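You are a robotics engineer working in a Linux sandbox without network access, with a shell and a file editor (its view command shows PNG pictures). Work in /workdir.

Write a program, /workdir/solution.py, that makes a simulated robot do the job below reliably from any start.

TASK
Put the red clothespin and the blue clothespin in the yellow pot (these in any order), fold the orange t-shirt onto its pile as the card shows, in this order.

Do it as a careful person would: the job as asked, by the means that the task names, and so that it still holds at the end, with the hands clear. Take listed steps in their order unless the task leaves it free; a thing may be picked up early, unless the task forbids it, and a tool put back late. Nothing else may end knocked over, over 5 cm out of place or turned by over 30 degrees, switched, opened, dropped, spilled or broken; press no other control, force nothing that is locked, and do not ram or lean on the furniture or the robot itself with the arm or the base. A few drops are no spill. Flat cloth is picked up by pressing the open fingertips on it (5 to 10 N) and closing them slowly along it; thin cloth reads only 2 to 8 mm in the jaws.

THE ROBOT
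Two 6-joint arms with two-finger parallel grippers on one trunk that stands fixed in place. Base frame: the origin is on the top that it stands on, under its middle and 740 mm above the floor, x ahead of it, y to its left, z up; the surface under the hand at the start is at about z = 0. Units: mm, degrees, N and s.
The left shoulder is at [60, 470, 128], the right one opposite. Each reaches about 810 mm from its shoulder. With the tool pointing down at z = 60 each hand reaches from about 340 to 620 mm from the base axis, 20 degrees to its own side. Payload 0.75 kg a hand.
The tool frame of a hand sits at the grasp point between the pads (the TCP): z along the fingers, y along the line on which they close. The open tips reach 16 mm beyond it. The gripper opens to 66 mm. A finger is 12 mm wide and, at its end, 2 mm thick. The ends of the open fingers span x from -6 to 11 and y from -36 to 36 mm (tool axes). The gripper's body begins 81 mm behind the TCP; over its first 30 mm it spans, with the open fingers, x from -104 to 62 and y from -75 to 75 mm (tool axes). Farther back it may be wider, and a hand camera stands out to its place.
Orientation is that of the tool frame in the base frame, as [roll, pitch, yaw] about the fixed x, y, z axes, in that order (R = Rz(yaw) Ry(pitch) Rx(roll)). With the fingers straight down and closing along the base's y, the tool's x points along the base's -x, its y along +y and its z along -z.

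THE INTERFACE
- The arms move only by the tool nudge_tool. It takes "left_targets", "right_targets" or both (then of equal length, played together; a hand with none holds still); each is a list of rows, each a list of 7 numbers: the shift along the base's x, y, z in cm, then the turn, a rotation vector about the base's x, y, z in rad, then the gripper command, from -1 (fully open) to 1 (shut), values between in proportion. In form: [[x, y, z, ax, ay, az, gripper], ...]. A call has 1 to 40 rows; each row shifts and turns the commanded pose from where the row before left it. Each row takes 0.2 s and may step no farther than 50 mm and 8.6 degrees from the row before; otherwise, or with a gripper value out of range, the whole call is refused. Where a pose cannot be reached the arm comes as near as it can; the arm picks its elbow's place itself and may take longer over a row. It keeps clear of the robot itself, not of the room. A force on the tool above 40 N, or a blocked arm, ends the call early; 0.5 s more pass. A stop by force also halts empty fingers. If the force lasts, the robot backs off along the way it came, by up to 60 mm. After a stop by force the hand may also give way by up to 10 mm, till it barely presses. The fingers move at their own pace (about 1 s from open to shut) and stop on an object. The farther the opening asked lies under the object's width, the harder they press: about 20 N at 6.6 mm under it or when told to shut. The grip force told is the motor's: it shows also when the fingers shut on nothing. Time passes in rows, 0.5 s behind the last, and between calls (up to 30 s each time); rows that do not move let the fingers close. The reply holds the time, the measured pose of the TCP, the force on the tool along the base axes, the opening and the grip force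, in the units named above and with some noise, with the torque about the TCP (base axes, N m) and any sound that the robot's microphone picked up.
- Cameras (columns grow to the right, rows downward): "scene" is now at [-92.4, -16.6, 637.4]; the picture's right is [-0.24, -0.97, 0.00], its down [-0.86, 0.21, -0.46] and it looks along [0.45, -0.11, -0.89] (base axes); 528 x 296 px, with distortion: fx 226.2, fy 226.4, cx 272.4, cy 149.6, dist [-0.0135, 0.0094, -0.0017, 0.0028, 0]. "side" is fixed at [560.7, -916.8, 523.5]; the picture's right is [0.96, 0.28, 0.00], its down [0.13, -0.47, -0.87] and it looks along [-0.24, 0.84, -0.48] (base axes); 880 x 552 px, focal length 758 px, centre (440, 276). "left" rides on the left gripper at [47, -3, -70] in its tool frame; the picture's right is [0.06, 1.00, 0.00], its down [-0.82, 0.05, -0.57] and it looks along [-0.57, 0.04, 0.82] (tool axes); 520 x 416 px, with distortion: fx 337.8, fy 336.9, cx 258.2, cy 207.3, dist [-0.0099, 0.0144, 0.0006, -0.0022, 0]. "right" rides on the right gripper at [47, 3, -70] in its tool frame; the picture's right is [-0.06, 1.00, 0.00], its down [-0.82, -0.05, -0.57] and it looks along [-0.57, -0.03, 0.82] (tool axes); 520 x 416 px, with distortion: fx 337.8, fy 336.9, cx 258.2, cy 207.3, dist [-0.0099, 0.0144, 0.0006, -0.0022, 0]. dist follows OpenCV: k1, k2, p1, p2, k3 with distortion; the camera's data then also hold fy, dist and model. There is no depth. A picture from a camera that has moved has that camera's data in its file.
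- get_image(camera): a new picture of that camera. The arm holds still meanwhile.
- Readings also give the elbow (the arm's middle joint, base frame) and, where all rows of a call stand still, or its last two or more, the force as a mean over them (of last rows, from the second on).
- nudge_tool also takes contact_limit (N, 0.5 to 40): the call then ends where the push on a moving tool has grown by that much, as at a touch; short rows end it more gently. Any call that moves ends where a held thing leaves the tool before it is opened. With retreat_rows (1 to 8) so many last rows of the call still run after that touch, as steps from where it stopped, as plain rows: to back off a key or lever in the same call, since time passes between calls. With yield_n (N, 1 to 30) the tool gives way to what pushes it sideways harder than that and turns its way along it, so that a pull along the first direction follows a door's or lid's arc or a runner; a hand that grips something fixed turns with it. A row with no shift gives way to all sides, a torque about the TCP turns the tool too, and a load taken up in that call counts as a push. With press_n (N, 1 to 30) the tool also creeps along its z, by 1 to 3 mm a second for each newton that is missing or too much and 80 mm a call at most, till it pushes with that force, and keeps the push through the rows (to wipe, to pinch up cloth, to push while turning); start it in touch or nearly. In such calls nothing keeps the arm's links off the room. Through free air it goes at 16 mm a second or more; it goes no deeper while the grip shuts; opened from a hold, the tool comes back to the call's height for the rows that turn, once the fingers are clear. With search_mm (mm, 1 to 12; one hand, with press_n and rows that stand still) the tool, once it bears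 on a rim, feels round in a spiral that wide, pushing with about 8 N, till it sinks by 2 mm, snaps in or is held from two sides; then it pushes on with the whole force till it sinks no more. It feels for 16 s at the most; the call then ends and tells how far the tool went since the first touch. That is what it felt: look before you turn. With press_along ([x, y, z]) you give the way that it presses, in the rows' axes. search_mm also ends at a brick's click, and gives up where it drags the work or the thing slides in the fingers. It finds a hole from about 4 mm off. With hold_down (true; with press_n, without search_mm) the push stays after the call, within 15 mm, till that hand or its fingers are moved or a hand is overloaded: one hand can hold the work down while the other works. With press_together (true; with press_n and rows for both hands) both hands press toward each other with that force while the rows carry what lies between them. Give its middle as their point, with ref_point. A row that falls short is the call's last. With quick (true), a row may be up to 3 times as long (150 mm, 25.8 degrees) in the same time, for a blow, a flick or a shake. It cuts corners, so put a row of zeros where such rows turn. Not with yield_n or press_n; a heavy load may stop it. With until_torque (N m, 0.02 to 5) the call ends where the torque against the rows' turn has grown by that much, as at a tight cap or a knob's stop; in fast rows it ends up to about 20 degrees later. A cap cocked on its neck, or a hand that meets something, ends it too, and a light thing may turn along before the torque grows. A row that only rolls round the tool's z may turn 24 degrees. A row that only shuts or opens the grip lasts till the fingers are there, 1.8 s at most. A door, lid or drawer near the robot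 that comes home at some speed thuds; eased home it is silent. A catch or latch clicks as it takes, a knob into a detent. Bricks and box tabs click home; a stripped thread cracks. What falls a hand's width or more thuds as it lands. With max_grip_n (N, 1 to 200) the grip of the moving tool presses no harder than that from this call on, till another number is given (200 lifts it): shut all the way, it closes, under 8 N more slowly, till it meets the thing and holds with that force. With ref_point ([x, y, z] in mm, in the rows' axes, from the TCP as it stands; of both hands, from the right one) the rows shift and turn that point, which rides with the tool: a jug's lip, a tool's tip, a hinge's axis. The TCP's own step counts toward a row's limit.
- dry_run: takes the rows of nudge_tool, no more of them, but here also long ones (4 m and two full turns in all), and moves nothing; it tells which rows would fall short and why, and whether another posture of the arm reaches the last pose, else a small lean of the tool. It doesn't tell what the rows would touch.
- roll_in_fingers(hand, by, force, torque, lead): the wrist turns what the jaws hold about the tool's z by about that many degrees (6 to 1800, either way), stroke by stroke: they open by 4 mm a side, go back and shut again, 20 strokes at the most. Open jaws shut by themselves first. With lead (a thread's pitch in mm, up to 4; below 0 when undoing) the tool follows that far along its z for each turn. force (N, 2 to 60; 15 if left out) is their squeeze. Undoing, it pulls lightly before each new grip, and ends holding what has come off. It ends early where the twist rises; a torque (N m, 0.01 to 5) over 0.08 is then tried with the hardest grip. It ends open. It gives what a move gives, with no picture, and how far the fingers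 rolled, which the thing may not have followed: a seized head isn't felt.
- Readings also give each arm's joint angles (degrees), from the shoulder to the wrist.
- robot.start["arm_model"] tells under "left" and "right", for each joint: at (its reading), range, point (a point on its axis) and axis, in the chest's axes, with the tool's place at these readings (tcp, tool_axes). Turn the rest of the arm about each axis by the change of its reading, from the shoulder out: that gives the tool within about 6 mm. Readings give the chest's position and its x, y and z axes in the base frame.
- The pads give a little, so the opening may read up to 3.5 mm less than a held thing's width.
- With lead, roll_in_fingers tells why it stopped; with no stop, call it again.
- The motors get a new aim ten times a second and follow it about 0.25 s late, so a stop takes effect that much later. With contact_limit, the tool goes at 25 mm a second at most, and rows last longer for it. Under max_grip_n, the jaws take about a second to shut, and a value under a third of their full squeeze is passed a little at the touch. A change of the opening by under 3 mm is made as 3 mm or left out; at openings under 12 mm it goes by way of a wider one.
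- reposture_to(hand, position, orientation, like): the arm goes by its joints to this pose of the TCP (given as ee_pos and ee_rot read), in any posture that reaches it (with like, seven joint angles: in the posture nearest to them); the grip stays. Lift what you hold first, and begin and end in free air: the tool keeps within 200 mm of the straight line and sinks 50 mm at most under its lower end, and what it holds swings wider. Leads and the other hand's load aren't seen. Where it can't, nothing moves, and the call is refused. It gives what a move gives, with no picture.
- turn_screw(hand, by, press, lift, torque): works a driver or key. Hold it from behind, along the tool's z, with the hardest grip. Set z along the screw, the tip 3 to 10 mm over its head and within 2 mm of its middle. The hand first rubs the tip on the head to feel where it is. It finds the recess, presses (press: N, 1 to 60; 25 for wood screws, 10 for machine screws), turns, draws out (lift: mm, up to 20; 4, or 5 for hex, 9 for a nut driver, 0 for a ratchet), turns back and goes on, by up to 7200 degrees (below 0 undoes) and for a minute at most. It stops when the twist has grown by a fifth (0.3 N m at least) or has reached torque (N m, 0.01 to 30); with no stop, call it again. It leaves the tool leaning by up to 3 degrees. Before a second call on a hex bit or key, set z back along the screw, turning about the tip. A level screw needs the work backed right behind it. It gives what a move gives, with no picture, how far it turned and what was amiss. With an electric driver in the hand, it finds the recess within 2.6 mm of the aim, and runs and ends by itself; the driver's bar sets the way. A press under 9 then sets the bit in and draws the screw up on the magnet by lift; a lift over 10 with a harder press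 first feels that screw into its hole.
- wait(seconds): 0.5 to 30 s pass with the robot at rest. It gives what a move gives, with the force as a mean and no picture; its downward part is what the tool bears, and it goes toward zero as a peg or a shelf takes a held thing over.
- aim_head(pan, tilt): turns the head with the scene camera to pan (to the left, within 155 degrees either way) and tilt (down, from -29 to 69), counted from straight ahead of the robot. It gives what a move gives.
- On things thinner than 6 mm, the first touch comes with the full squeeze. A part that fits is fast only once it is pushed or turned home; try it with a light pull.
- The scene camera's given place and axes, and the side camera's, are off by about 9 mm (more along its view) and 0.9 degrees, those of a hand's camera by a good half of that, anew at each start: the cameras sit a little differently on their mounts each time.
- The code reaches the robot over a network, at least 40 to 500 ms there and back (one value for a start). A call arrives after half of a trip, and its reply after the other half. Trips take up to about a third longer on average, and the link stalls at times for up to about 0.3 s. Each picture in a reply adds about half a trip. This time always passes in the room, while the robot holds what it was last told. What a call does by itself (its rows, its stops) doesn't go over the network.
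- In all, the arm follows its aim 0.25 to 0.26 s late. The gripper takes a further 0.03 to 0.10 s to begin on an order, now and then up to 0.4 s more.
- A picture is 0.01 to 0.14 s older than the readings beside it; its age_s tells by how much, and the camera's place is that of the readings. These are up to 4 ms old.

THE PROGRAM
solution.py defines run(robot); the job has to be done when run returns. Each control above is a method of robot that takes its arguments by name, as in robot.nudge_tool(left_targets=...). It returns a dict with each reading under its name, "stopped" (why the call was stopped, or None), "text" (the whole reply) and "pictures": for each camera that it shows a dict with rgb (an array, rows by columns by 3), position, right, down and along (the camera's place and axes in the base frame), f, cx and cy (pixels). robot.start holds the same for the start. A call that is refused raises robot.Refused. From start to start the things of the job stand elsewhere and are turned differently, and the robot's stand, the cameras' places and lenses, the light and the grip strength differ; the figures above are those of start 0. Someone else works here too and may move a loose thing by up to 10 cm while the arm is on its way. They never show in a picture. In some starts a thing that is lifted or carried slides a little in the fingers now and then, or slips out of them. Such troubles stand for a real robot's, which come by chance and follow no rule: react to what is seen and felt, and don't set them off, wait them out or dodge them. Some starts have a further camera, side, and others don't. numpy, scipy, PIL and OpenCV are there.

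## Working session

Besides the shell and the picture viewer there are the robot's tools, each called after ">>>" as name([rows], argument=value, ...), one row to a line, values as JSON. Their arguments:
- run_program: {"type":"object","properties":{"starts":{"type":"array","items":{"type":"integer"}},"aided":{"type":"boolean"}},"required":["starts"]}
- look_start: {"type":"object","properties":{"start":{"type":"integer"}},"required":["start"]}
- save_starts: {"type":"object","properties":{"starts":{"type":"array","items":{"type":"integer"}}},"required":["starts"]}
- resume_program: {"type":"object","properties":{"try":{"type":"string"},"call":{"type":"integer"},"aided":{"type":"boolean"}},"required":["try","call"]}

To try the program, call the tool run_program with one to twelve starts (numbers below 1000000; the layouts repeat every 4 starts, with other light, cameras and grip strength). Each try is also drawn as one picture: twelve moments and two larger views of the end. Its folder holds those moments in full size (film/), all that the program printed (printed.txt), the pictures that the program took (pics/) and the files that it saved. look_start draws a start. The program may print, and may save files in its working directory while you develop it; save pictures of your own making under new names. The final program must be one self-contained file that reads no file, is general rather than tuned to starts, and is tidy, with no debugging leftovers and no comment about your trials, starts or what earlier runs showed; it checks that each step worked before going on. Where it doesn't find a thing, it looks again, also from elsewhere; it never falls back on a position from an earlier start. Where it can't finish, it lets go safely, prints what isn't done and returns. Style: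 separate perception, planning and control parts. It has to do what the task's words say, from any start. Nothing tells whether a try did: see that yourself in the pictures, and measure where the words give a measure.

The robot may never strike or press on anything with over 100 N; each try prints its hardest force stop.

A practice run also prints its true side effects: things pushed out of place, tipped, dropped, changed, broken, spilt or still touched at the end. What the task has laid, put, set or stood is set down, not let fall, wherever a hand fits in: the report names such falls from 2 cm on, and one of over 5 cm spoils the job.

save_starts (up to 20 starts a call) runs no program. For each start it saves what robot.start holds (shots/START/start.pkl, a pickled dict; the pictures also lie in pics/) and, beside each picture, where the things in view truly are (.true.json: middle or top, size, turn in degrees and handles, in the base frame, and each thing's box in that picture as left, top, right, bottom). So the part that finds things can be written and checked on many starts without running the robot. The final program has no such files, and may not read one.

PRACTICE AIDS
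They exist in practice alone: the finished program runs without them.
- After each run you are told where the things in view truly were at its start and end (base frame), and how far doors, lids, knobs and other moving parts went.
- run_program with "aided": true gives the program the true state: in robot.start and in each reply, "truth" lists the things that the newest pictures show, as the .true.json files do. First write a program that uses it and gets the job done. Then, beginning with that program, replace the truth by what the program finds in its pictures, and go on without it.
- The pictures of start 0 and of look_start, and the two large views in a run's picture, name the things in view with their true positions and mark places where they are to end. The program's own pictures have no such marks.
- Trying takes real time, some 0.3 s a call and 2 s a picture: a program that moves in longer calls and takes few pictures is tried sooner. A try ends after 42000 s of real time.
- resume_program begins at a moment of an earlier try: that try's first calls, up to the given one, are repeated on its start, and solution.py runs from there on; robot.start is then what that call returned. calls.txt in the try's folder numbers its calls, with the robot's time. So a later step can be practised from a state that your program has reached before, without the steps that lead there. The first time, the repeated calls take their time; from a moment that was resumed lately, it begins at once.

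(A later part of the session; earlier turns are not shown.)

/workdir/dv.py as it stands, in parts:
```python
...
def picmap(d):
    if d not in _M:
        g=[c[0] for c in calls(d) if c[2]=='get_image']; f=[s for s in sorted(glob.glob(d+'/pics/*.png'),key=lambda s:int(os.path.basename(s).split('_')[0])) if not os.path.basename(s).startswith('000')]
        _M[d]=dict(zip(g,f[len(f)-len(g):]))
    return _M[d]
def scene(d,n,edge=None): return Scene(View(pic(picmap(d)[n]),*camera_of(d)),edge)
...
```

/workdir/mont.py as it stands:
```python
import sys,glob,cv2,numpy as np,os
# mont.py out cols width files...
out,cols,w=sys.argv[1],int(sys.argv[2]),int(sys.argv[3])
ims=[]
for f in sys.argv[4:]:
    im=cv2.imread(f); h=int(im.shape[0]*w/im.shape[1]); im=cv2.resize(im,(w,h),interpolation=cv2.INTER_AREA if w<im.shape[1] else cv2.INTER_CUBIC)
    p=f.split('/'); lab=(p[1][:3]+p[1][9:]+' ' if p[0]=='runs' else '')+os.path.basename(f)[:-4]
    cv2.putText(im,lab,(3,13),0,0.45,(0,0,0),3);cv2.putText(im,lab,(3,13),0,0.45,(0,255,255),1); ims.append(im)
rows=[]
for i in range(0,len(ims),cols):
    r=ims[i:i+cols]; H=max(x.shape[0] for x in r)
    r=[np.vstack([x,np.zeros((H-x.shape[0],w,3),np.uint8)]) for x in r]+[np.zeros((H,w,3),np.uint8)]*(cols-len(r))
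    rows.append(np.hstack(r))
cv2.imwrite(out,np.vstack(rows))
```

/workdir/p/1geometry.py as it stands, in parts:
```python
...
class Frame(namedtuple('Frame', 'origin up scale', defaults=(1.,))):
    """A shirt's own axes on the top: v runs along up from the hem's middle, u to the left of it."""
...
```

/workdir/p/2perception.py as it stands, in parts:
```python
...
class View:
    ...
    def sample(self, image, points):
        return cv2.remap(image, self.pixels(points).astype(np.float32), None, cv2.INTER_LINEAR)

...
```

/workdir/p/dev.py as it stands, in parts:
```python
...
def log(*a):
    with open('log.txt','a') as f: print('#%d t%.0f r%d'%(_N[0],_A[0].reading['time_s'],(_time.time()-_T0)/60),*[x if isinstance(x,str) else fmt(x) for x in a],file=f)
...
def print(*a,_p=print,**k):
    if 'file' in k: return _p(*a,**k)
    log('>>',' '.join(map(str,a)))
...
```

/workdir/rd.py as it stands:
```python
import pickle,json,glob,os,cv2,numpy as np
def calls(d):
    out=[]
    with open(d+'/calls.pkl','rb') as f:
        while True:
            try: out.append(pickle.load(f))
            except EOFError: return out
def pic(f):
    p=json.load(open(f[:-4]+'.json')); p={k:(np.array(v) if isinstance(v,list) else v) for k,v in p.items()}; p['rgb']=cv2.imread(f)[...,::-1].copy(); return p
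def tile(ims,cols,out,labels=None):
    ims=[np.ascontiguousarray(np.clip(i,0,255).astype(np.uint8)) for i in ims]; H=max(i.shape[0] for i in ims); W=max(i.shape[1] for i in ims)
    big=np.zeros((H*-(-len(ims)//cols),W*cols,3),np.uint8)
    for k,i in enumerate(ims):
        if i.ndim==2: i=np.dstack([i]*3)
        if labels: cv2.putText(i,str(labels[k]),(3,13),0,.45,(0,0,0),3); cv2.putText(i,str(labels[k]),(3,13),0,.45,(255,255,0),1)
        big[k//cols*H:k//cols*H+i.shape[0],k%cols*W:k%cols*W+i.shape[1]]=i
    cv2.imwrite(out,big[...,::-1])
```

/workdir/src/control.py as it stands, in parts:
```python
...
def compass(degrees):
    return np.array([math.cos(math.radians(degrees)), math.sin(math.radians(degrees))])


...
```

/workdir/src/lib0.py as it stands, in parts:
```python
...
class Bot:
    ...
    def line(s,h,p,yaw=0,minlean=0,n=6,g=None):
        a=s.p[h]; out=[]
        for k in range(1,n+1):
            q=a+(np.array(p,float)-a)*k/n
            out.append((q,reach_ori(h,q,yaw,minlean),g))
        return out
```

```bash
cd /workdir; cd runs/034_start84/pics; python3 ../../../mont.py /workdir/tmp/a.png 3 620 084_scene.png 086_scene.png 103_right.png 111_scene.png 128_right.png 131_scene.png 146_right.png 203_scene.png 217_right.png; cd /workdir; cat > tmp/s4.py <<'E'
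from dv import *
d='runs/034_start84'
for c in calls(d):
    n,t,name,kw,r,aim=c
    if 76<=n<=126 and name=='nudge_tool':
        h='right'; R=Rotation.from_euler('xyz',r[h+'_ee_rot'],degrees=True).as_matrix(); at=np.array(r[h+'_ee_pos'])+16*R[:,2]
        print(n,np.round(at),'gap',r[h+'_finger_gap'],'gf',r[h+'_gripper_force'],'F',r[h+'_ft_force'],kw.get('press_n'),'aimgap',aim[h][2])
E
./py tmp/s4.py
```

```text
77 [373. -24.  16.] gap 50.0 gf 0.1 F [2.4, 0.6, 3.3] None aimgap 66.0
78 [373. -23.   4.] gap 50.0 gf 0.1 F [2.4, 2.9, 7.6] 7.0 aimgap 50.0
79 [366. -17.   4.] gap 0.0 gf 23.4 F [1.6, 4.6, 7.6] 7.0 aimgap 50.0
80 [368. -16.   5.] gap 49.7 gf 0.1 F [5.4, 6.2, 2.9] None aimgap 0
81 [364. -24.  13.] gap 59.5 gf 0.1 F [1.3, 1.6, 2.5] None aimgap 50.0
82 [360. -22.  12.] gap 59.5 gf 0.0 F [-7.4, -11.9, -0.5] None aimgap 60.0
83 [363. -17.   4.] gap 59.5 gf 0.0 F [3.1, 4.0, 8.8] 8.5 aimgap 60.0
84 [358. -12.   4.] gap 0.0 gf 25.2 F [-0.7, 2.0, 11.7] 8.5 aimgap 60.0
85 [360. -14.   6.] gap 56.3 gf 0.1 F [-6.1, -10.8, 0.1] None aimgap 0
86 [353. -17.  10.] gap 66.1 gf 0.0 F [1.5, 1.2, 3.2] None aimgap 56.0
87 [347. -14.  12.] gap 66.1 gf 0.1 F [-7.4, -12.2, 0.2] None aimgap 66.0
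88 [349.  -9.   5.] gap 65.8 gf 0.0 F [1.7, 1.5, 10.8] 10.0 aimgap 66.0
89 [343.  -3.   4.] gap 0.0 gf 26.2 F [-0.3, 2.4, 11.2] 10.0 aimgap 66.0
91 [345. -15.  67.] gap 66.1 gf 0.2 F [-0.9, -1.5, -2.5] None aimgap 0
92 [ 207. -403.  278.] gap 66.1 gf 0.0 F [3.0, 2.2, 4.4] None aimgap 66.0
93 [ 206. -403.  278.] gap 66.1 gf 0.0 F [2.1, 2.6, 2.7] None aimgap 66.0
94 [ 206. -403.  277.] gap 66.1 gf 0.0 F [1.6, 2.9, 1.8] None aimgap 66.0
95 [ 206. -404.  277.] gap 66.1 gf 0.0 F [1.7, 1.6, 1.9] None aimgap 66.0
97 [240.  16.  28.] gap 0.0 gf 23.3 F [1.1, 1.0, 2.7] None aimgap 66.0
98 [240.  18.  29.] gap 66.1 gf 0.1 F [-0.4, 1.9, 3.2] None aimgap 0
99 [238.  19.  34.] gap 66.1 gf 0.0 F [-3.2, -12.2, -0.5] None aimgap 66.0
100 [238.  23.  25.] gap 66.1 gf 0.1 F [0.9, 2.3, 3.0] 7.0 aimgap 66.0
101 [237.  22.   7.] gap 0.0 gf 25.2 F [0.2, -1.0, 2.8] 7.0 aimgap 66.0
102 [237.  22.   6.] gap 55.6 gf 0.1 F [-1.4, -3.8, 2.5] None aimgap 0
103 [237.  24.  42.] gap 66.1 gf 0.0 F [0.4, 2.8, 3.1] None aimgap 56.0
104 [237.  24.  24.] gap 66.1 gf 0.0 F [0.5, 2.6, 3.3] 8.5 aimgap 66.0
105 [237.  24.  20.] gap 0.0 gf 24.6 F [2.3, 4.2, 2.9] 8.5 aimgap 66.0
106 [237.  24.  20.] gap 56.3 gf 0.2 F [1.8, 1.7, 0.4] None aimgap 0
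107 [237.  24.  40.] gap 66.1 gf 0.0 F [0.7, 1.4, 2.3] None aimgap 56.0
108 [237.  25.  20.] gap 66.1 gf 0.0 F [1.5, 2.3, 3.3] 10.0 aimgap 66.0
109 [235.  24.  15.] gap 0.0 gf 26.1 F [0.8, 4.2, 1.9] 10.0 aimgap 66.0
111 [234.  21.  95.] gap 66.1 gf 0.0 F [0.2, -0.5, -4.3] None aimgap 0
112 [ 199. -394.  290.] gap 66.1 gf 0.1 F [2.0, 0.8, 1.4] None aimgap 66.0
114 [238.  36.  36.] gap 0.0 gf 24.4 F [2.3, 4.8, 2.9] None aimgap 66.0
115 [238.  36.  41.] gap 65.5 gf 0.2 F [0.7, 4.0, 1.4] None aimgap 0
116 [238.  35.  26.] gap 65.5 gf 0.1 F [0.7, 2.7, 2.6] 7.0 aimgap 66.0
117 [238.  34.  24.] gap 0.0 gf 26.2 F [1.0, 2.2, 2.5] 7.0 aimgap 66.0
118 [237.  35.  23.] gap 56.3 gf 0.0 F [-0.7, 0.9, 2.8] None aimgap 0
119 [238.  37.  41.] gap 66.1 gf 0.1 F [0.2, 2.9, 3.2] None aimgap 56.0
120 [238.  37.  23.] gap 66.1 gf 0.0 F [1.0, 2.4, 3.2] 8.5 aimgap 66.0
121 [238.  37.  18.] gap 0.0 gf 23.7 F [2.0, 3.8, 3.0] 8.5 aimgap 66.0
122 [238.  37.  18.] gap 56.0 gf 0.1 F [1.4, 2.0, 0.4] None aimgap 0
123 [238.  37.  41.] gap 66.1 gf 0.2 F [0.9, 3.1, 3.1] None aimgap 56.0
124 [238.  37.  21.] gap 66.1 gf 0.0 F [1.2, 2.8, 3.7] 10.0 aimgap 66.0
125 [238.  36.  18.] gap 0.0 gf 23.7 F [0.0, 0.9, 2.8] 10.0 aimgap 66.0
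```

View /workdir/tmp/a.png

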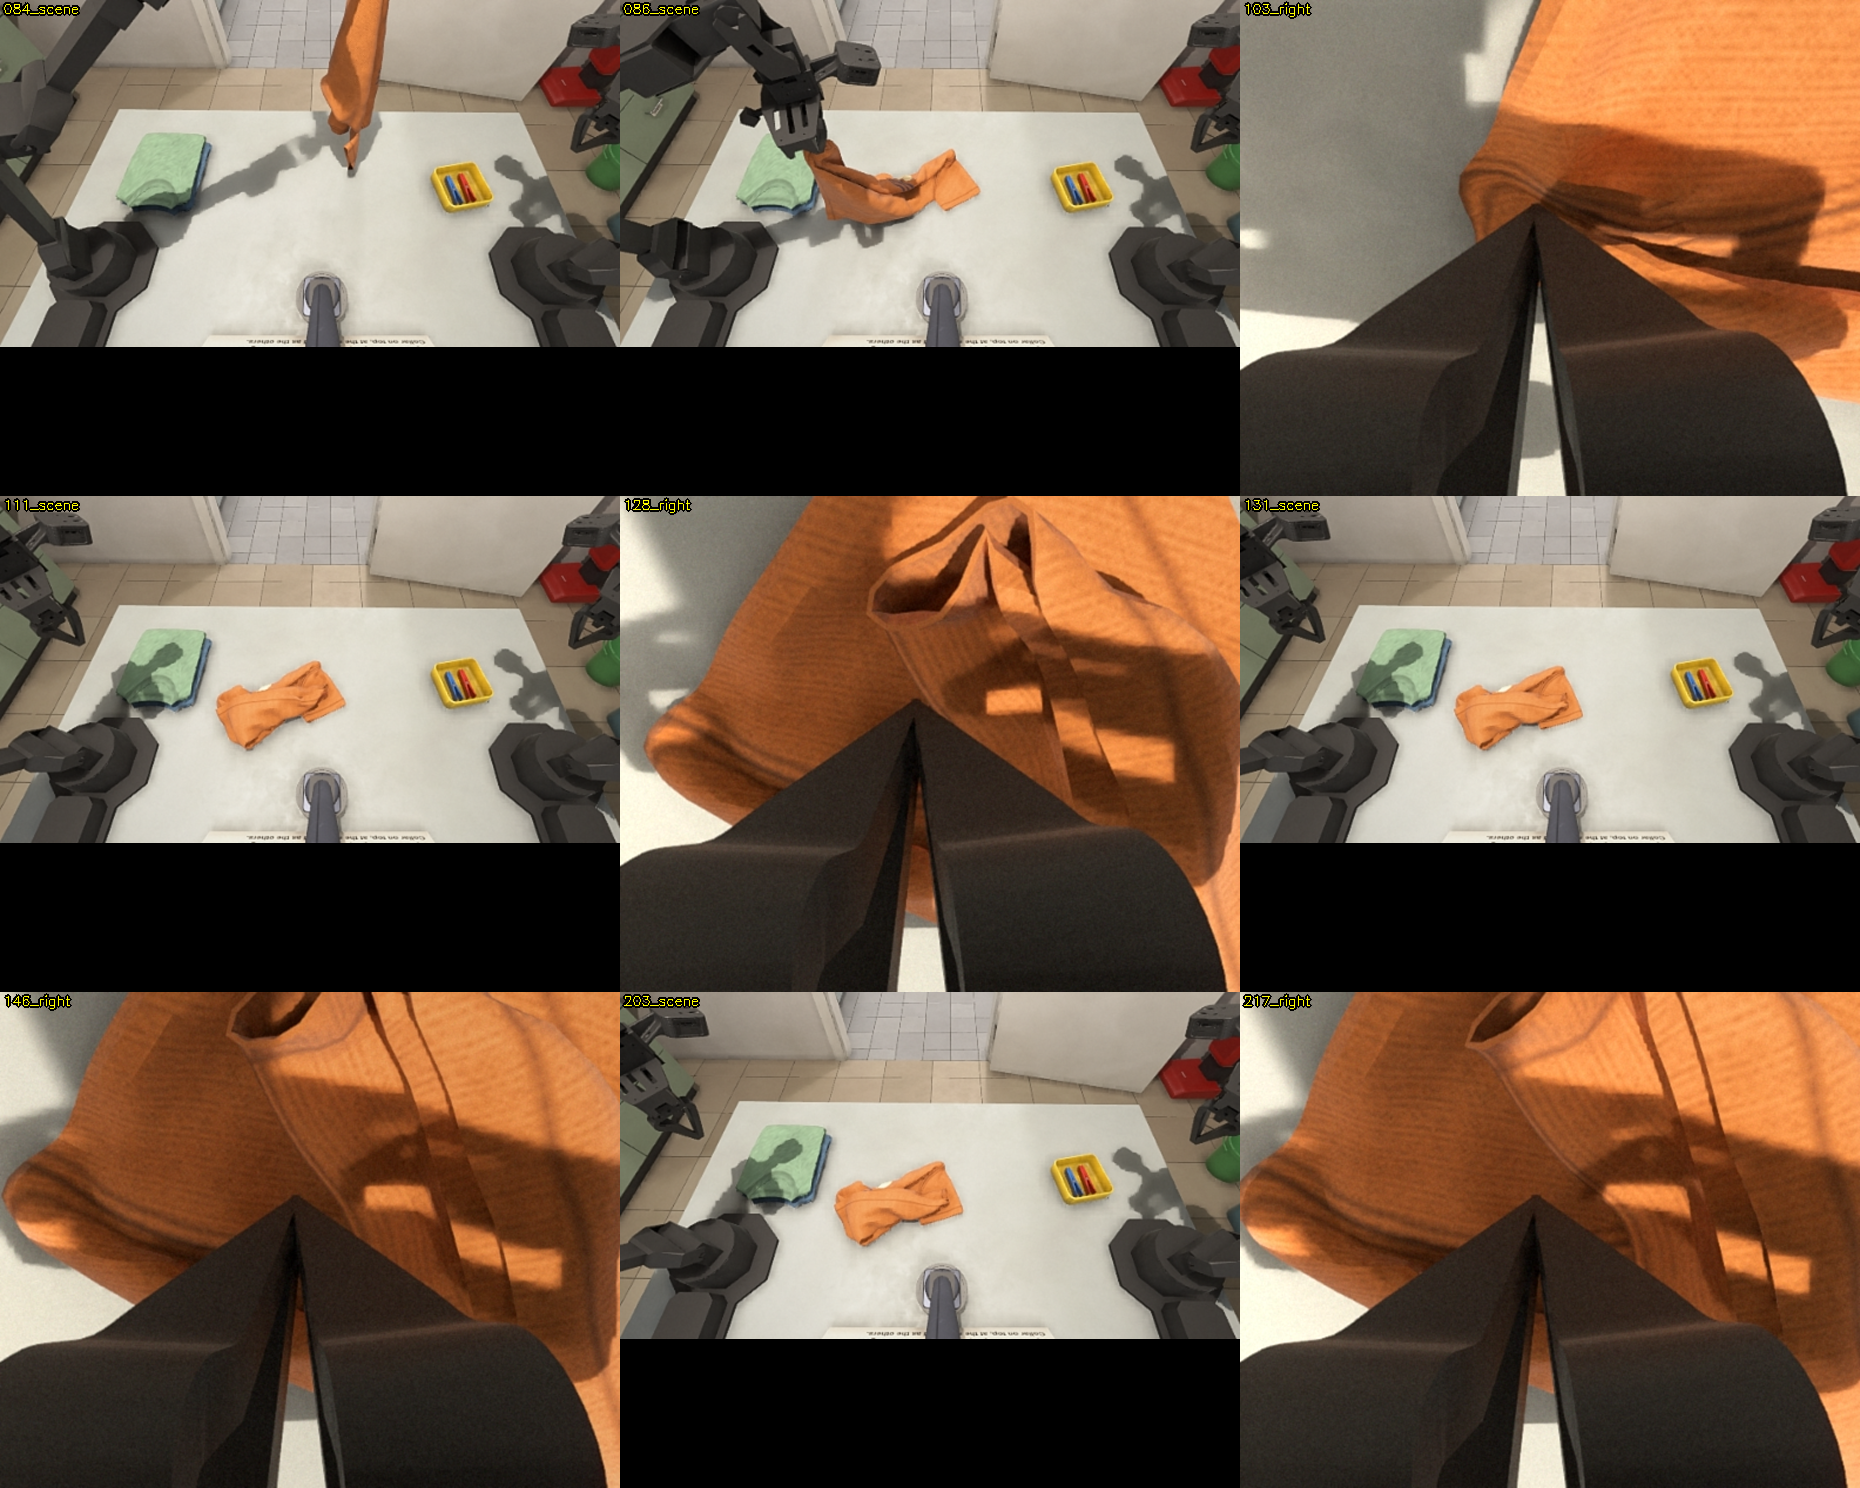

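```bash
cd /workdir; cat onp.py; cat tmp/r4.py; for s in 86 94 88 92; do echo == $s; grep -E "strip|packet|track|draw|on pile|pinched|let go|flat" runs/034_start$s/log.txt | awk -v s=$s '{n=substr($1,2)+0} (s==86&&n>=168&&n<=237)||(s==94&&n>=144&&n<=214)||(s==88&&n>=148&&n<=217)||(s==92&&n>=160&&n<=229)' | cut -c1-210; done
```

```text
# onp.py RUN starts: result on the pile, redrawn in the pile's frame (truth), at the dock and at the end
from dv import *
run=sys.argv[1]; ims=[];lab=[]; k=float(os.environ.get('K',.8))
for d in sorted(glob.glob(f'runs/{run}_start*'),key=lambda s:int(s.split('start')[1])):
    st=d.split('start')[1]
    if sys.argv[2:] and st not in sys.argv[2:]: continue
    on=[int(l.split()[0][1:]) for l in open(d+'/log.txt') if ' on pile ' in l]
    C=calls(d)
    for n in on:
        T={}
        for c in C:
            if c[0]<=n:
                for t in c[4].get('truth') or []: T[t['name']]=t
        s=scene(d,n); g=T['folded green t-shirt']; o=T['orange t-shirt']; ax=compass(g['yaw']-90); mid=np.array(g['centre'][:2]); B=np.array([ax,turned(ax)])
        a,b=np.mgrid[170:-170:-k,140:-140:-k]; P=mid+a[...,None]*ax+b[...,None]*turned(ax)
        im=np.ascontiguousarray(np.clip(s.view.sample(s.view.rgb,np.insert(P,2,60,-1))/s.white*215,0,255).astype(np.uint8))
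        q=lambda p:tuple(map(int,((140-p[1])/k,(170-p[0])/k)))
        cv2.rectangle(im,q((110,89)),q((-110,-89)),(0,0,0),1)
        loc=lambda p:(np.array(p)[...,:2]-mid)@B.T
        for p in loc(o['corners']): cv2.circle(im,q(p),4,(0,0,255),1)
        for p,t in zip(loc(o['own_corners']+[o['neck']]),'HHSSN'): cv2.putText(im,t,q(p+(-4,4)),0,.45,(0,0,0),1)
        print(st,n,'mid',loc(o['centre']).round(),'corners',loc(o['corners']).round().astype(int).tolist(),'top',o['top_z'],'z',o['centre'][2])
        ims.append(im); lab.append(f'{st}#{n}')
tile(ims,int(os.environ.get('COLS',5)),'tmp/a.png',lab)
import glob,re,pickle,numpy as np
for d in sorted(glob.glob('runs/029_start*')+glob.glob('runs/030_start*'),key=lambda s:(int(s.split('start')[1])%4,int(s.split('start')[1]))):
    s=int(d.split('start')[1]); last=None;o=[]
    for l in open(d+'/log.txt'):
        t=' '.join(l.split()[3:])
        if t.startswith('flat'): last=t.split()[2]+t.split()[3]
        if t.startswith('strip'):
            a=eval(t.split()[1])
            if not o or o[-1].startswith('P'): o.append(last+' N'+str(a[0]).replace(' ',''))
            else: o.append('N'+str(a[0]).replace(' ','')+' F'+str(a[1]).replace(' ',''))
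        if t.startswith('packet'): o.append('P'+t.split(' T[')[0][7:].split(')')[0]+')')
        if t.startswith('on pile'): o.append('P'+t[8:].split(')')[0]+')\n     ')
    if o: print(s%4,s,' '.join(o).strip())
mx=[]
for d in glob.glob('runs/029_start*')+glob.glob('runs/030_start*'):
    f=open(d+'/calls.pkl','rb'); t0=0
    while 1:
        try: n,t,name,kw,r,aim=pickle.load(f)
        except EOFError: break
        mx.append((round(t-t0),d[5:],n,name,len(kw.get('left_targets',kw.get('right_targets',[]))))); t0=t
print(sorted(mx)[::-1][:14])
== 86
#168 t251 r111 flat True ([-126,11] [-181,353]) 1.0 1.0 0.9 1.0
#171 t256 r114 let go l [212,188,16] e[-1,6,-6] L30 g2.4 | r [248,-166,16] e[-6,-1,-8] L30 g2.2
#175 t260 r115 strip [[-2,-1,5,9,8],[84,83,81,128,161]] [222,202] -86 T[[236,193],[373,212],[492,-118],[260,-165],[257,-220]] open 0.73 top 31
#179 t272 r120 pinched True l [361,194,2] e[0,0,0] L0 g2.8 | r [430,-134,3] e[0,0,0] L0 g3.2
#182 t272 r121 track [237,200] -85.6 neck [269,-219] T[[252,194],[360,203],[484,-131],[278,-165],[275,-222]] open 0.70 top 31
#184 t275 r125 let go l [254,180,16] e[1,1,-1] L29 g2.8 | r [280,-158,13] e[0,-3,-4] L29 g2.8
#188 t279 r127 track [235,199] -85.9 neck [265,-220] T[[242,195],[241,189],[333,-143],[269,-165],[271,-223]] open 0.47 top 35
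#188 t279 r127 strip [[-4,0,6,9,9],[7,12,14,11,9]] [235,199] -86 T[[242,195],[241,189],[333,-143],[269,-165],[271,-223]] open 0.47 top 35
#192 t289 r130 pinched True l [296,182,4] e[0,0,0] L17 g3.5 | r [182,178,6] e[0,0,0] L26 g3.7
#197 t295 r135 let go l [320,-141,22] e[-3,4,-24] L38 g3.4 | r [198,-152,30] e[-5,-5,-6] L16 g3.6
#201 t305 r143 track [244,193] -87.2 neck [264,-227] T[[255,-137],[274,-138],[338,-157],[271,-172],[270,-230]] open 0.24 top 60
#202 t305 r143 packet (6 9 7) (232 225 226) T[[255,-137],[274,-138],[338,-157],[271,-172],[270,-230]] open 0.24 top 60
#214 t323 r145 track [245,195] -87.6 neck [263,-225] T[[255,-137],[274,-138],[338,-157],[271,-172],[270,-230]] open 0.24 top 60
#218 t333 r150 pinched True l [313,-49,5] e[0,0,0] L27 g5.6 | r [193,-54,8] e[0,0,0] L26 g5.3
#225 t342 r159 draw left [-12,3,9] goal [337,190,118] at [331,189,109]
#225 t342 r159 draw right [-3,1,14] goal [305,70,118] at [301,69,104]
#228 t344 r161 draw left [-3,1,2] goal [391,175,82] at [374,177,80]
#228 t344 r161 draw right [8,-2,0] goal [358,56,82] at [351,55,83]
#231 t345 r162 draw left [0,0,1] goal [419,168,78] at [400,169,77]
#231 t345 r162 draw right [7,-2,0] goal [387,48,78] at [385,46,78]
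#234 t347 r164 draw left [-2,1,0] goal [419,168,68] at [403,170,71]
#234 t347 r164 draw right [3,-1,0] goal [387,48,68] at [390,48,72]
#234 t347 r164 let go l [403,170,71] e[-2,-2,-9] L45 g5.0 | r [390,48,72] e[-10,3,-10] L52 g4.3
#237 t353 r165 on pile (19 21 12) box([300,131] -11 216x184) box([308,133] -14 206x170) T[[187,73],[220,182],[271,224],[255,140],[202,147]] open 0.27 top 76
== 94
#144 t220 r97 flat True ([-149,13] [-183,346]) 1.0 1.0 1.0 1.0
#147 t225 r99 let go l [255,177,15] e[-7,3,-6] L30 g2.3 | r [252,-163,15] e[-5,-3,-7] L30 g2.6
#151 t229 r100 strip [[5,6,6,10,8],[90,82,86,128,152]] [238,198] -88 T[[255,188],[384,195],[490,-122],[264,-165],[260,-225]] open 0.70 top 30
#155 t241 r106 pinched True l [382,181,2] e[0,0,0] L0 g5.2 | r [433,-141,2] e[0,0,0] L0 g3.2
#158 t241 r107 track [254,196] -88.1 neck [268,-221] T[[269,187],[379,190],[486,-141],[280,-167],[276,-227]] open 0.69 top 31
#161 t247 r110 let go l [266,174,13] e[1,9,-4] L29 g3.2 | r [280,-161,12] e[1,-7,-10] L29 g2.9
#165 t251 r111 track [256,196] -89.9 neck [256,-222] T[[257,186],[239,180],[334,-161],[266,-168],[262,-228]] open 0.46 top 36
#165 t251 r111 strip [[-1,7,9,10,8],[5,11,15,13,14]] [256,196] -90 T[[257,186],[239,180],[334,-161],[266,-168],[262,-228]] open 0.46 top 36
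#169 t261 r114 pinched True l [308,176,4] e[0,0,0] L17 g3.2 | r [205,180,5] e[0,0,0] L27 g3.5
#174 t268 r119 let go l [308,-145,28] e[-8,2,-15] L39 g3.2 | r [199,-149,31] e[-6,-6,-7] L16 g3.5
#178 t278 r129 track [261,195] -91.1 neck [253,-222] T[[249,-153],[260,-182],[331,-163],[266,-170],[262,-229]] open 0.26 top 59
#179 t278 r129 packet (8 1 4) (220 212 211) T[[249,-153],[260,-182],[331,-163],[266,-170],[262,-229]] open 0.26 top 59
#191 t297 r130 track [262,197] -91.4 neck [252,-221] T[[249,-153],[260,-182],[331,-163],[266,-170],[262,-229]] open 0.26 top 59
#195 t307 r135 pinched True l [317,-35,9] e[0,0,0] L27 g5.8 | r [193,-37,7] e[0,0,0] L26 g7.0
#202 t316 r146 draw left [-9,2,8] goal [337,193,118] at [330,194,110]
#202 t316 r146 draw right [-15,4,12] goal [304,74,118] at [304,71,106]
#205 t318 r149 draw left [-5,1,0] goal [397,177,82] at [382,177,82]
#205 t318 r149 draw right [10,-3,1] goal [365,57,82] at [348,58,81]
#208 t320 r151 draw left [-3,1,2] goal [426,169,78] at [407,171,76]
#208 t320 r151 draw right [3,-1,1] goal [394,49,78] at [386,51,77]
#211 t322 r153 draw left [-1,0,0] goal [426,169,68] at [408,171,71]
#211 t322 r153 draw right [3,-1,0] goal [394,49,68] at [388,52,72]
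#211 t322 r153 let go l [408,171,71] e[-2,-2,-6] L43 g5.2 | r [388,52,72] e[-4,2,-9] L52 g6.1
#214 t328 r155 on pile (22 24 14) box([299,134] -11 231x185) box([307,137] -15 208x171) T[[224,99],[241,197],[265,228],[241,151],[194,153]] open 0.28 top 77
== 88
#148 t250 r106 flat True ([-135,12] [-159,349]) 1.0 1.0 1.0 1.0
#151 t256 r109 let go l [230,174,15] e[-6,2,-8] L30 g2.5 | r [205,-178,17] e[-4,-5,-5] L30 g2.5
#155 t261 r111 strip [[-2,-3,-2,1,2],[87,85,82,125,154]] [232,194] -91 T[[241,180],[386,190],[473,-147],[200,-165],[233,-234]] open 0.75 top 29
#159 t274 r115 pinched True l [378,173,2] e[0,0,0] L0 g3.0 | r [414,-168,2] e[0,0,0] L0 g4.0
#162 t274 r115 track [251,192] -91.4 neck [240,-238] T[[259,177],[378,185],[465,-166],[216,-168],[249,-237]] open 0.72 top 29
#164 t278 r118 let go l [264,169,15] e[0,0,-2] L29 g2.8 | r [260,-177,14] e[2,-3,-3] L29 g2.2
#168 t283 r120 track [247,192] -90.9 neck [241,-238] T[[245,179],[248,179],[304,-177],[212,-165],[248,-237]] open 0.47 top 33
#168 t283 r120 strip [[-3,-3,-2,3,0],[4,4,5,5,3]] [247,192] -91 T[[245,179],[248,179],[304,-177],[212,-165],[248,-237]] open 0.47 top 33
#172 t295 r127 pinched True l [304,168,4] e[0,0,0] L17 g3.8 | r [190,177,6] e[0,0,0] L27 g3.0
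#177 t302 r133 let go l [299,-161,25] e[-9,3,-20] L44 g3.8 | r [179,-159,30] e[-3,-1,-4] L16 g3.0
#181 t307 r137 track [251,193] -91.6 neck [239,-237] T[[241,-161],[255,-160],[302,-178],[213,-163],[247,-236]] open 0.24 top 54
#182 t307 r137 packet (4 0 2) (223 219 220) T[[241,-161],[255,-160],[302,-178],[213,-163],[247,-236]] open 0.24 top 54
#194 t328 r138 track [252,194] -91.9 neck [238,-235] T[[241,-161],[255,-160],[302,-178],[213,-163],[247,-236]] open 0.24 top 54
#198 t342 r147 pinched True l [305,-56,8] e[0,0,0] L27 g7.5 | r [181,-48,12] e[0,0,0] L26 g6.0
#205 t352 r158 draw left [-13,1,11] goal [296,197,118] at [290,200,107]
#205 t352 r158 draw right [-13,1,13] goal [283,74,118] at [280,70,105]
#208 t354 r160 draw left [-2,0,1] goal [358,190,82] at [339,194,81]
#208 t354 r160 draw right [1,0,1] goal [345,67,82] at [329,67,81]
#211 t356 r162 draw left [-2,0,0] goal [388,187,78] at [367,191,79]
#211 t356 r162 draw right [0,0,0] goal [375,64,78] at [358,65,78]
#214 t358 r164 draw left [-3,0,0] goal [388,187,68] at [369,190,72]
#214 t358 r164 draw right [-1,0,0] goal [375,64,68] at [359,64,69]
#214 t358 r164 let go l [369,190,72] e[-3,1,-8] L45 g7.0 | r [359,64,69] e[-4,-1,-13] L59 g4.0
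#217 t365 r165 on pile (14 10 15) box([271,138] -8 223x184) box([276,137] -6 212x175) T[[176,93],[183,196],[227,212],[209,123],[166,156]] open 0.27 top 77
== 92
#160 t254 r129 flat True ([-122,10] [-163,350]) 1.0 1.0 1.0 1.0
#163 t259 r132 let go l [203,181,16] e[-4,5,-6] L30 g2.3 | r [216,-174,16] e[-1,-8,-4] L29 g2.3
#167 t263 r134 strip [[-6,-8,-4,-3,-2],[88,85,85,125,157]] [219,199] -88 T[[219,184],[365,201],[476,-128],[211,-170],[242,-226]] open 0.73 top 30
#171 t271 r136 pinched True l [360,189,2] e[0,0,0] L0 g2.7 | r [417,-148,2] e[0,0,0] L0 g2.7
#174 t271 r136 track [235,199] -87.8 neck [251,-225] T[[234,184],[359,195],[466,-146],[227,-171],[259,-227]] open 0.72 top 30
#176 t275 r139 let go l [250,179,13] e[0,2,-4] L29 g2.7 | r [265,-167,14] e[0,-3,-3] L29 g2.7
#180 t279 r141 track [234,199] -88.2 neck [248,-224] T[[224,188],[239,185],[306,-167],[225,-170],[255,-226]] open 0.48 top 34
#180 t279 r141 strip [[-8,-7,-5,-3,-2],[8,8,6,2,-2]] [234,199] -88 T[[224,188],[239,185],[306,-167],[225,-170],[255,-226]] open 0.48 top 34
#184 t288 r145 pinched True l [295,177,4] e[0,0,0] L16 g3.1 | r [172,178,6] e[0,0,0] L26 g3.5
#189 t295 r150 let go l [308,-145,28] e[-4,5,-19] L39 g3.1 | r [179,-148,32] e[-2,1,-2] L16 g3.5
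#193 t305 r158 track [244,196] -89.7 neck [246,-227] T[[232,-147],[270,-150],[307,-174],[226,-175],[254,-230]] open 0.24 top 57
#194 t305 r158 packet (5 5 4) (224 220 219) T[[232,-147],[270,-150],[307,-174],[226,-175],[254,-230]] open 0.24 top 57
#206 t323 r159 track [246,198] -90.1 neck [245,-226] T[[232,-147],[270,-150],[307,-174],[226,-175],[254,-230]] open 0.24 top 57
#210 t332 r163 pinched True l [305,-45,10] e[0,0,0] L27 g7.0 | r [181,-48,11] e[0,0,0] L26 g7.8
#217 t342 r169 draw left [-12,1,7] goal [299,193,118] at [292,196,111]
#217 t342 r169 draw right [-20,2,14] goal [287,70,118] at [285,67,104]
#220 t344 r171 draw left [-1,0,2] goal [360,188,82] at [339,190,80]
#220 t344 r171 draw right [1,0,1] goal [348,64,82] at [327,64,81]
#223 t346 r173 draw left [0,0,1] goal [389,185,78] at [368,187,77]
#223 t346 r173 draw right [-1,0,0] goal [378,61,78] at [357,64,81]
#226 t347 r174 draw left [-2,0,0] goal [389,185,68] at [369,186,69]
#226 t347 r174 draw right [-1,0,0] goal [378,61,68] at [357,62,70]
#226 t347 r174 let go l [369,186,69] e[-6,0,-9] L45 g6.2 | r [357,62,70] e[-1,-1,-14] L61 g6.6
#229 t353 r177 on pile (6 9 4) box([280,131] -1 216x172) box([279,133] -5 213x174) T[[186,101],[193,180],[242,205],[230,134],[178,146]] open 0.25 top 78
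```

```bash
cd /workdir; ./py onp.py 034
```

```text
86 237 mid [4. 2.] corners [[94, 96], [-109, 74], [-87, -110], [114, -69]] top 76.0 z 54.0
87 228 mid [10.  9.] corners [[107, 88], [-103, 89], [-91, -81], [101, -75]] top 86.0 z 59.0
88 217 mid [5. 6.] corners [[108, 85], [-100, 93], [-90, -98], [112, -63]] top 77.0 z 56.0
89 244 mid [12.  7.] corners [[113, 77], [-88, 89], [-90, -87], [104, -76]] top 83.0 z 56.0
91 206 mid [4. 5.] corners [[96, 86], [-111, 76], [-92, -90], [105, -66]] top 84.0 z 58.0
92 229 mid [14.  2.] corners [[108, 85], [-100, 74], [-78, -92], [112, -79]] top 78.0 z 56.0
93 229 mid [13.  1.] corners [[117, 78], [-97, 88], [-90, -91], [105, -81]] top 81.0 z 58.0
94 214 mid [10.  5.] corners [[108, 89], [-110, 79], [-78, -113], [120, -67]] top 77.0 z 55.0
95 238 mid [6. 4.] corners [[99, 88], [-111, 70], [-76, -102], [106, -68]] top 79.0 z 57.0
```

View /workdir/tmp/a.png

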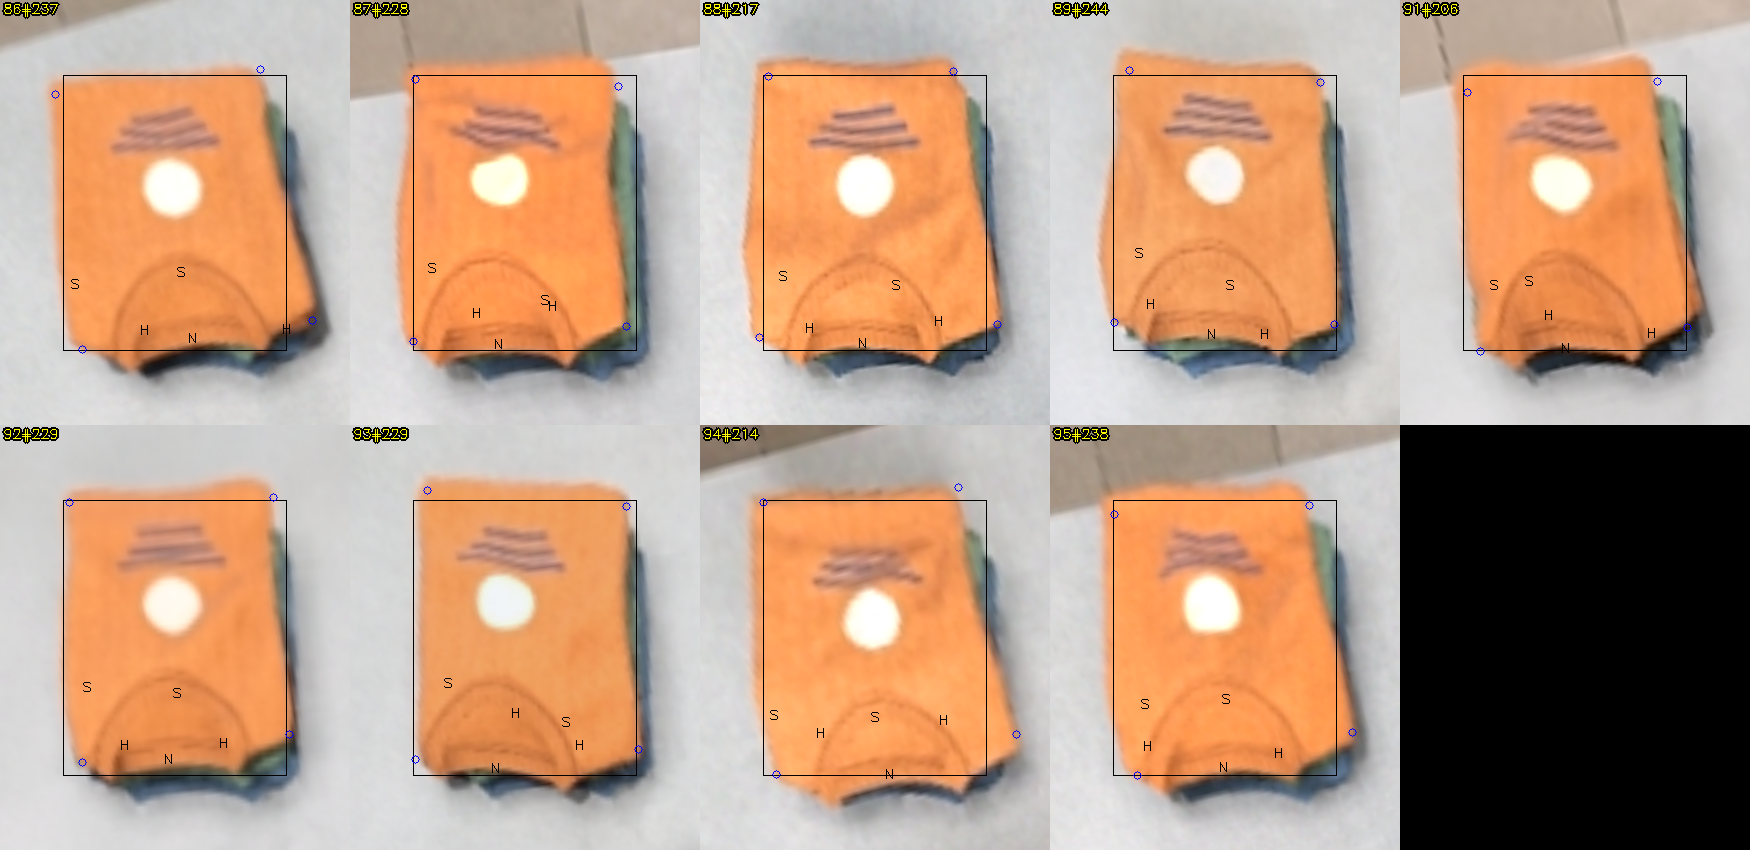

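```bash
cd /workdir; cat > tmp/s5.py <<'E'
# stages in the shirt's frame: flat, near fold, far pinch, strip, packet
from dv import *
run=sys.argv[1]; ims=[];lab=[];k=1.25
for st in sys.argv[2:]:
    d=f'runs/{run}_start{st}'; L=open(d+'/log.txt').read().splitlines(); pm=picmap(d)
    idx=[i for i,l in enumerate(L) if ' strip ' in l]
    pairs=[(a,b) for a,b in zip(idx,idx[1:]) if int(L[b].split()[0][1:])-int(L[a].split()[0][1:])<20]
    for a,b in pairs[:int(os.environ.get('N',1))]:
        n=lambda i:int(L[i].split()[0][1:])
        fl=[i for i in range(a) if ' flat ' in L[i]][-1]; pk=[i for i in range(b,len(L)) if ' packet ' in L[i]][:1]
        m=re.search(r'\]\] \[(-?\d+),(-?\d+)\] (-?\d+)',L[b]); fr=Frame(np.array([float(m[1]),float(m[2])]),compass(float(m[3])))
        for i,z in [(fl,4),(a,7),(b,8)]+[(p,16) for p in pk]:
            q=max(c for c in pm if c<=n(i) and 'scene' in pm[c]); s=scene(d,q)
            u,v=np.mgrid[250:-200:-k,-30:460:k]; P=fr.origin+u[...,None]*fr.across+v[...,None]*fr.up
            im=np.ascontiguousarray(np.clip(s.view.sample(s.view.rgb,np.insert(P,2,z,-1))/s.white*215,0,255).astype(np.uint8))
            if i>=b:
                for sd in (1,-1): cv2.line(im,(int(30/k),int((250-sd*62)/k)),(int(455/k),int((250-sd*90)/k)),(0,0,0),1)
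            ims.append(im); lab.append(f'{st}#{q}')
        if not pk: ims.append(im*0); lab.append('')
tile(ims,4,'tmp/a.png',lab)
E
./py tmp/s5.py 034 86 94 88 92 90
```

```text
(no output)
```

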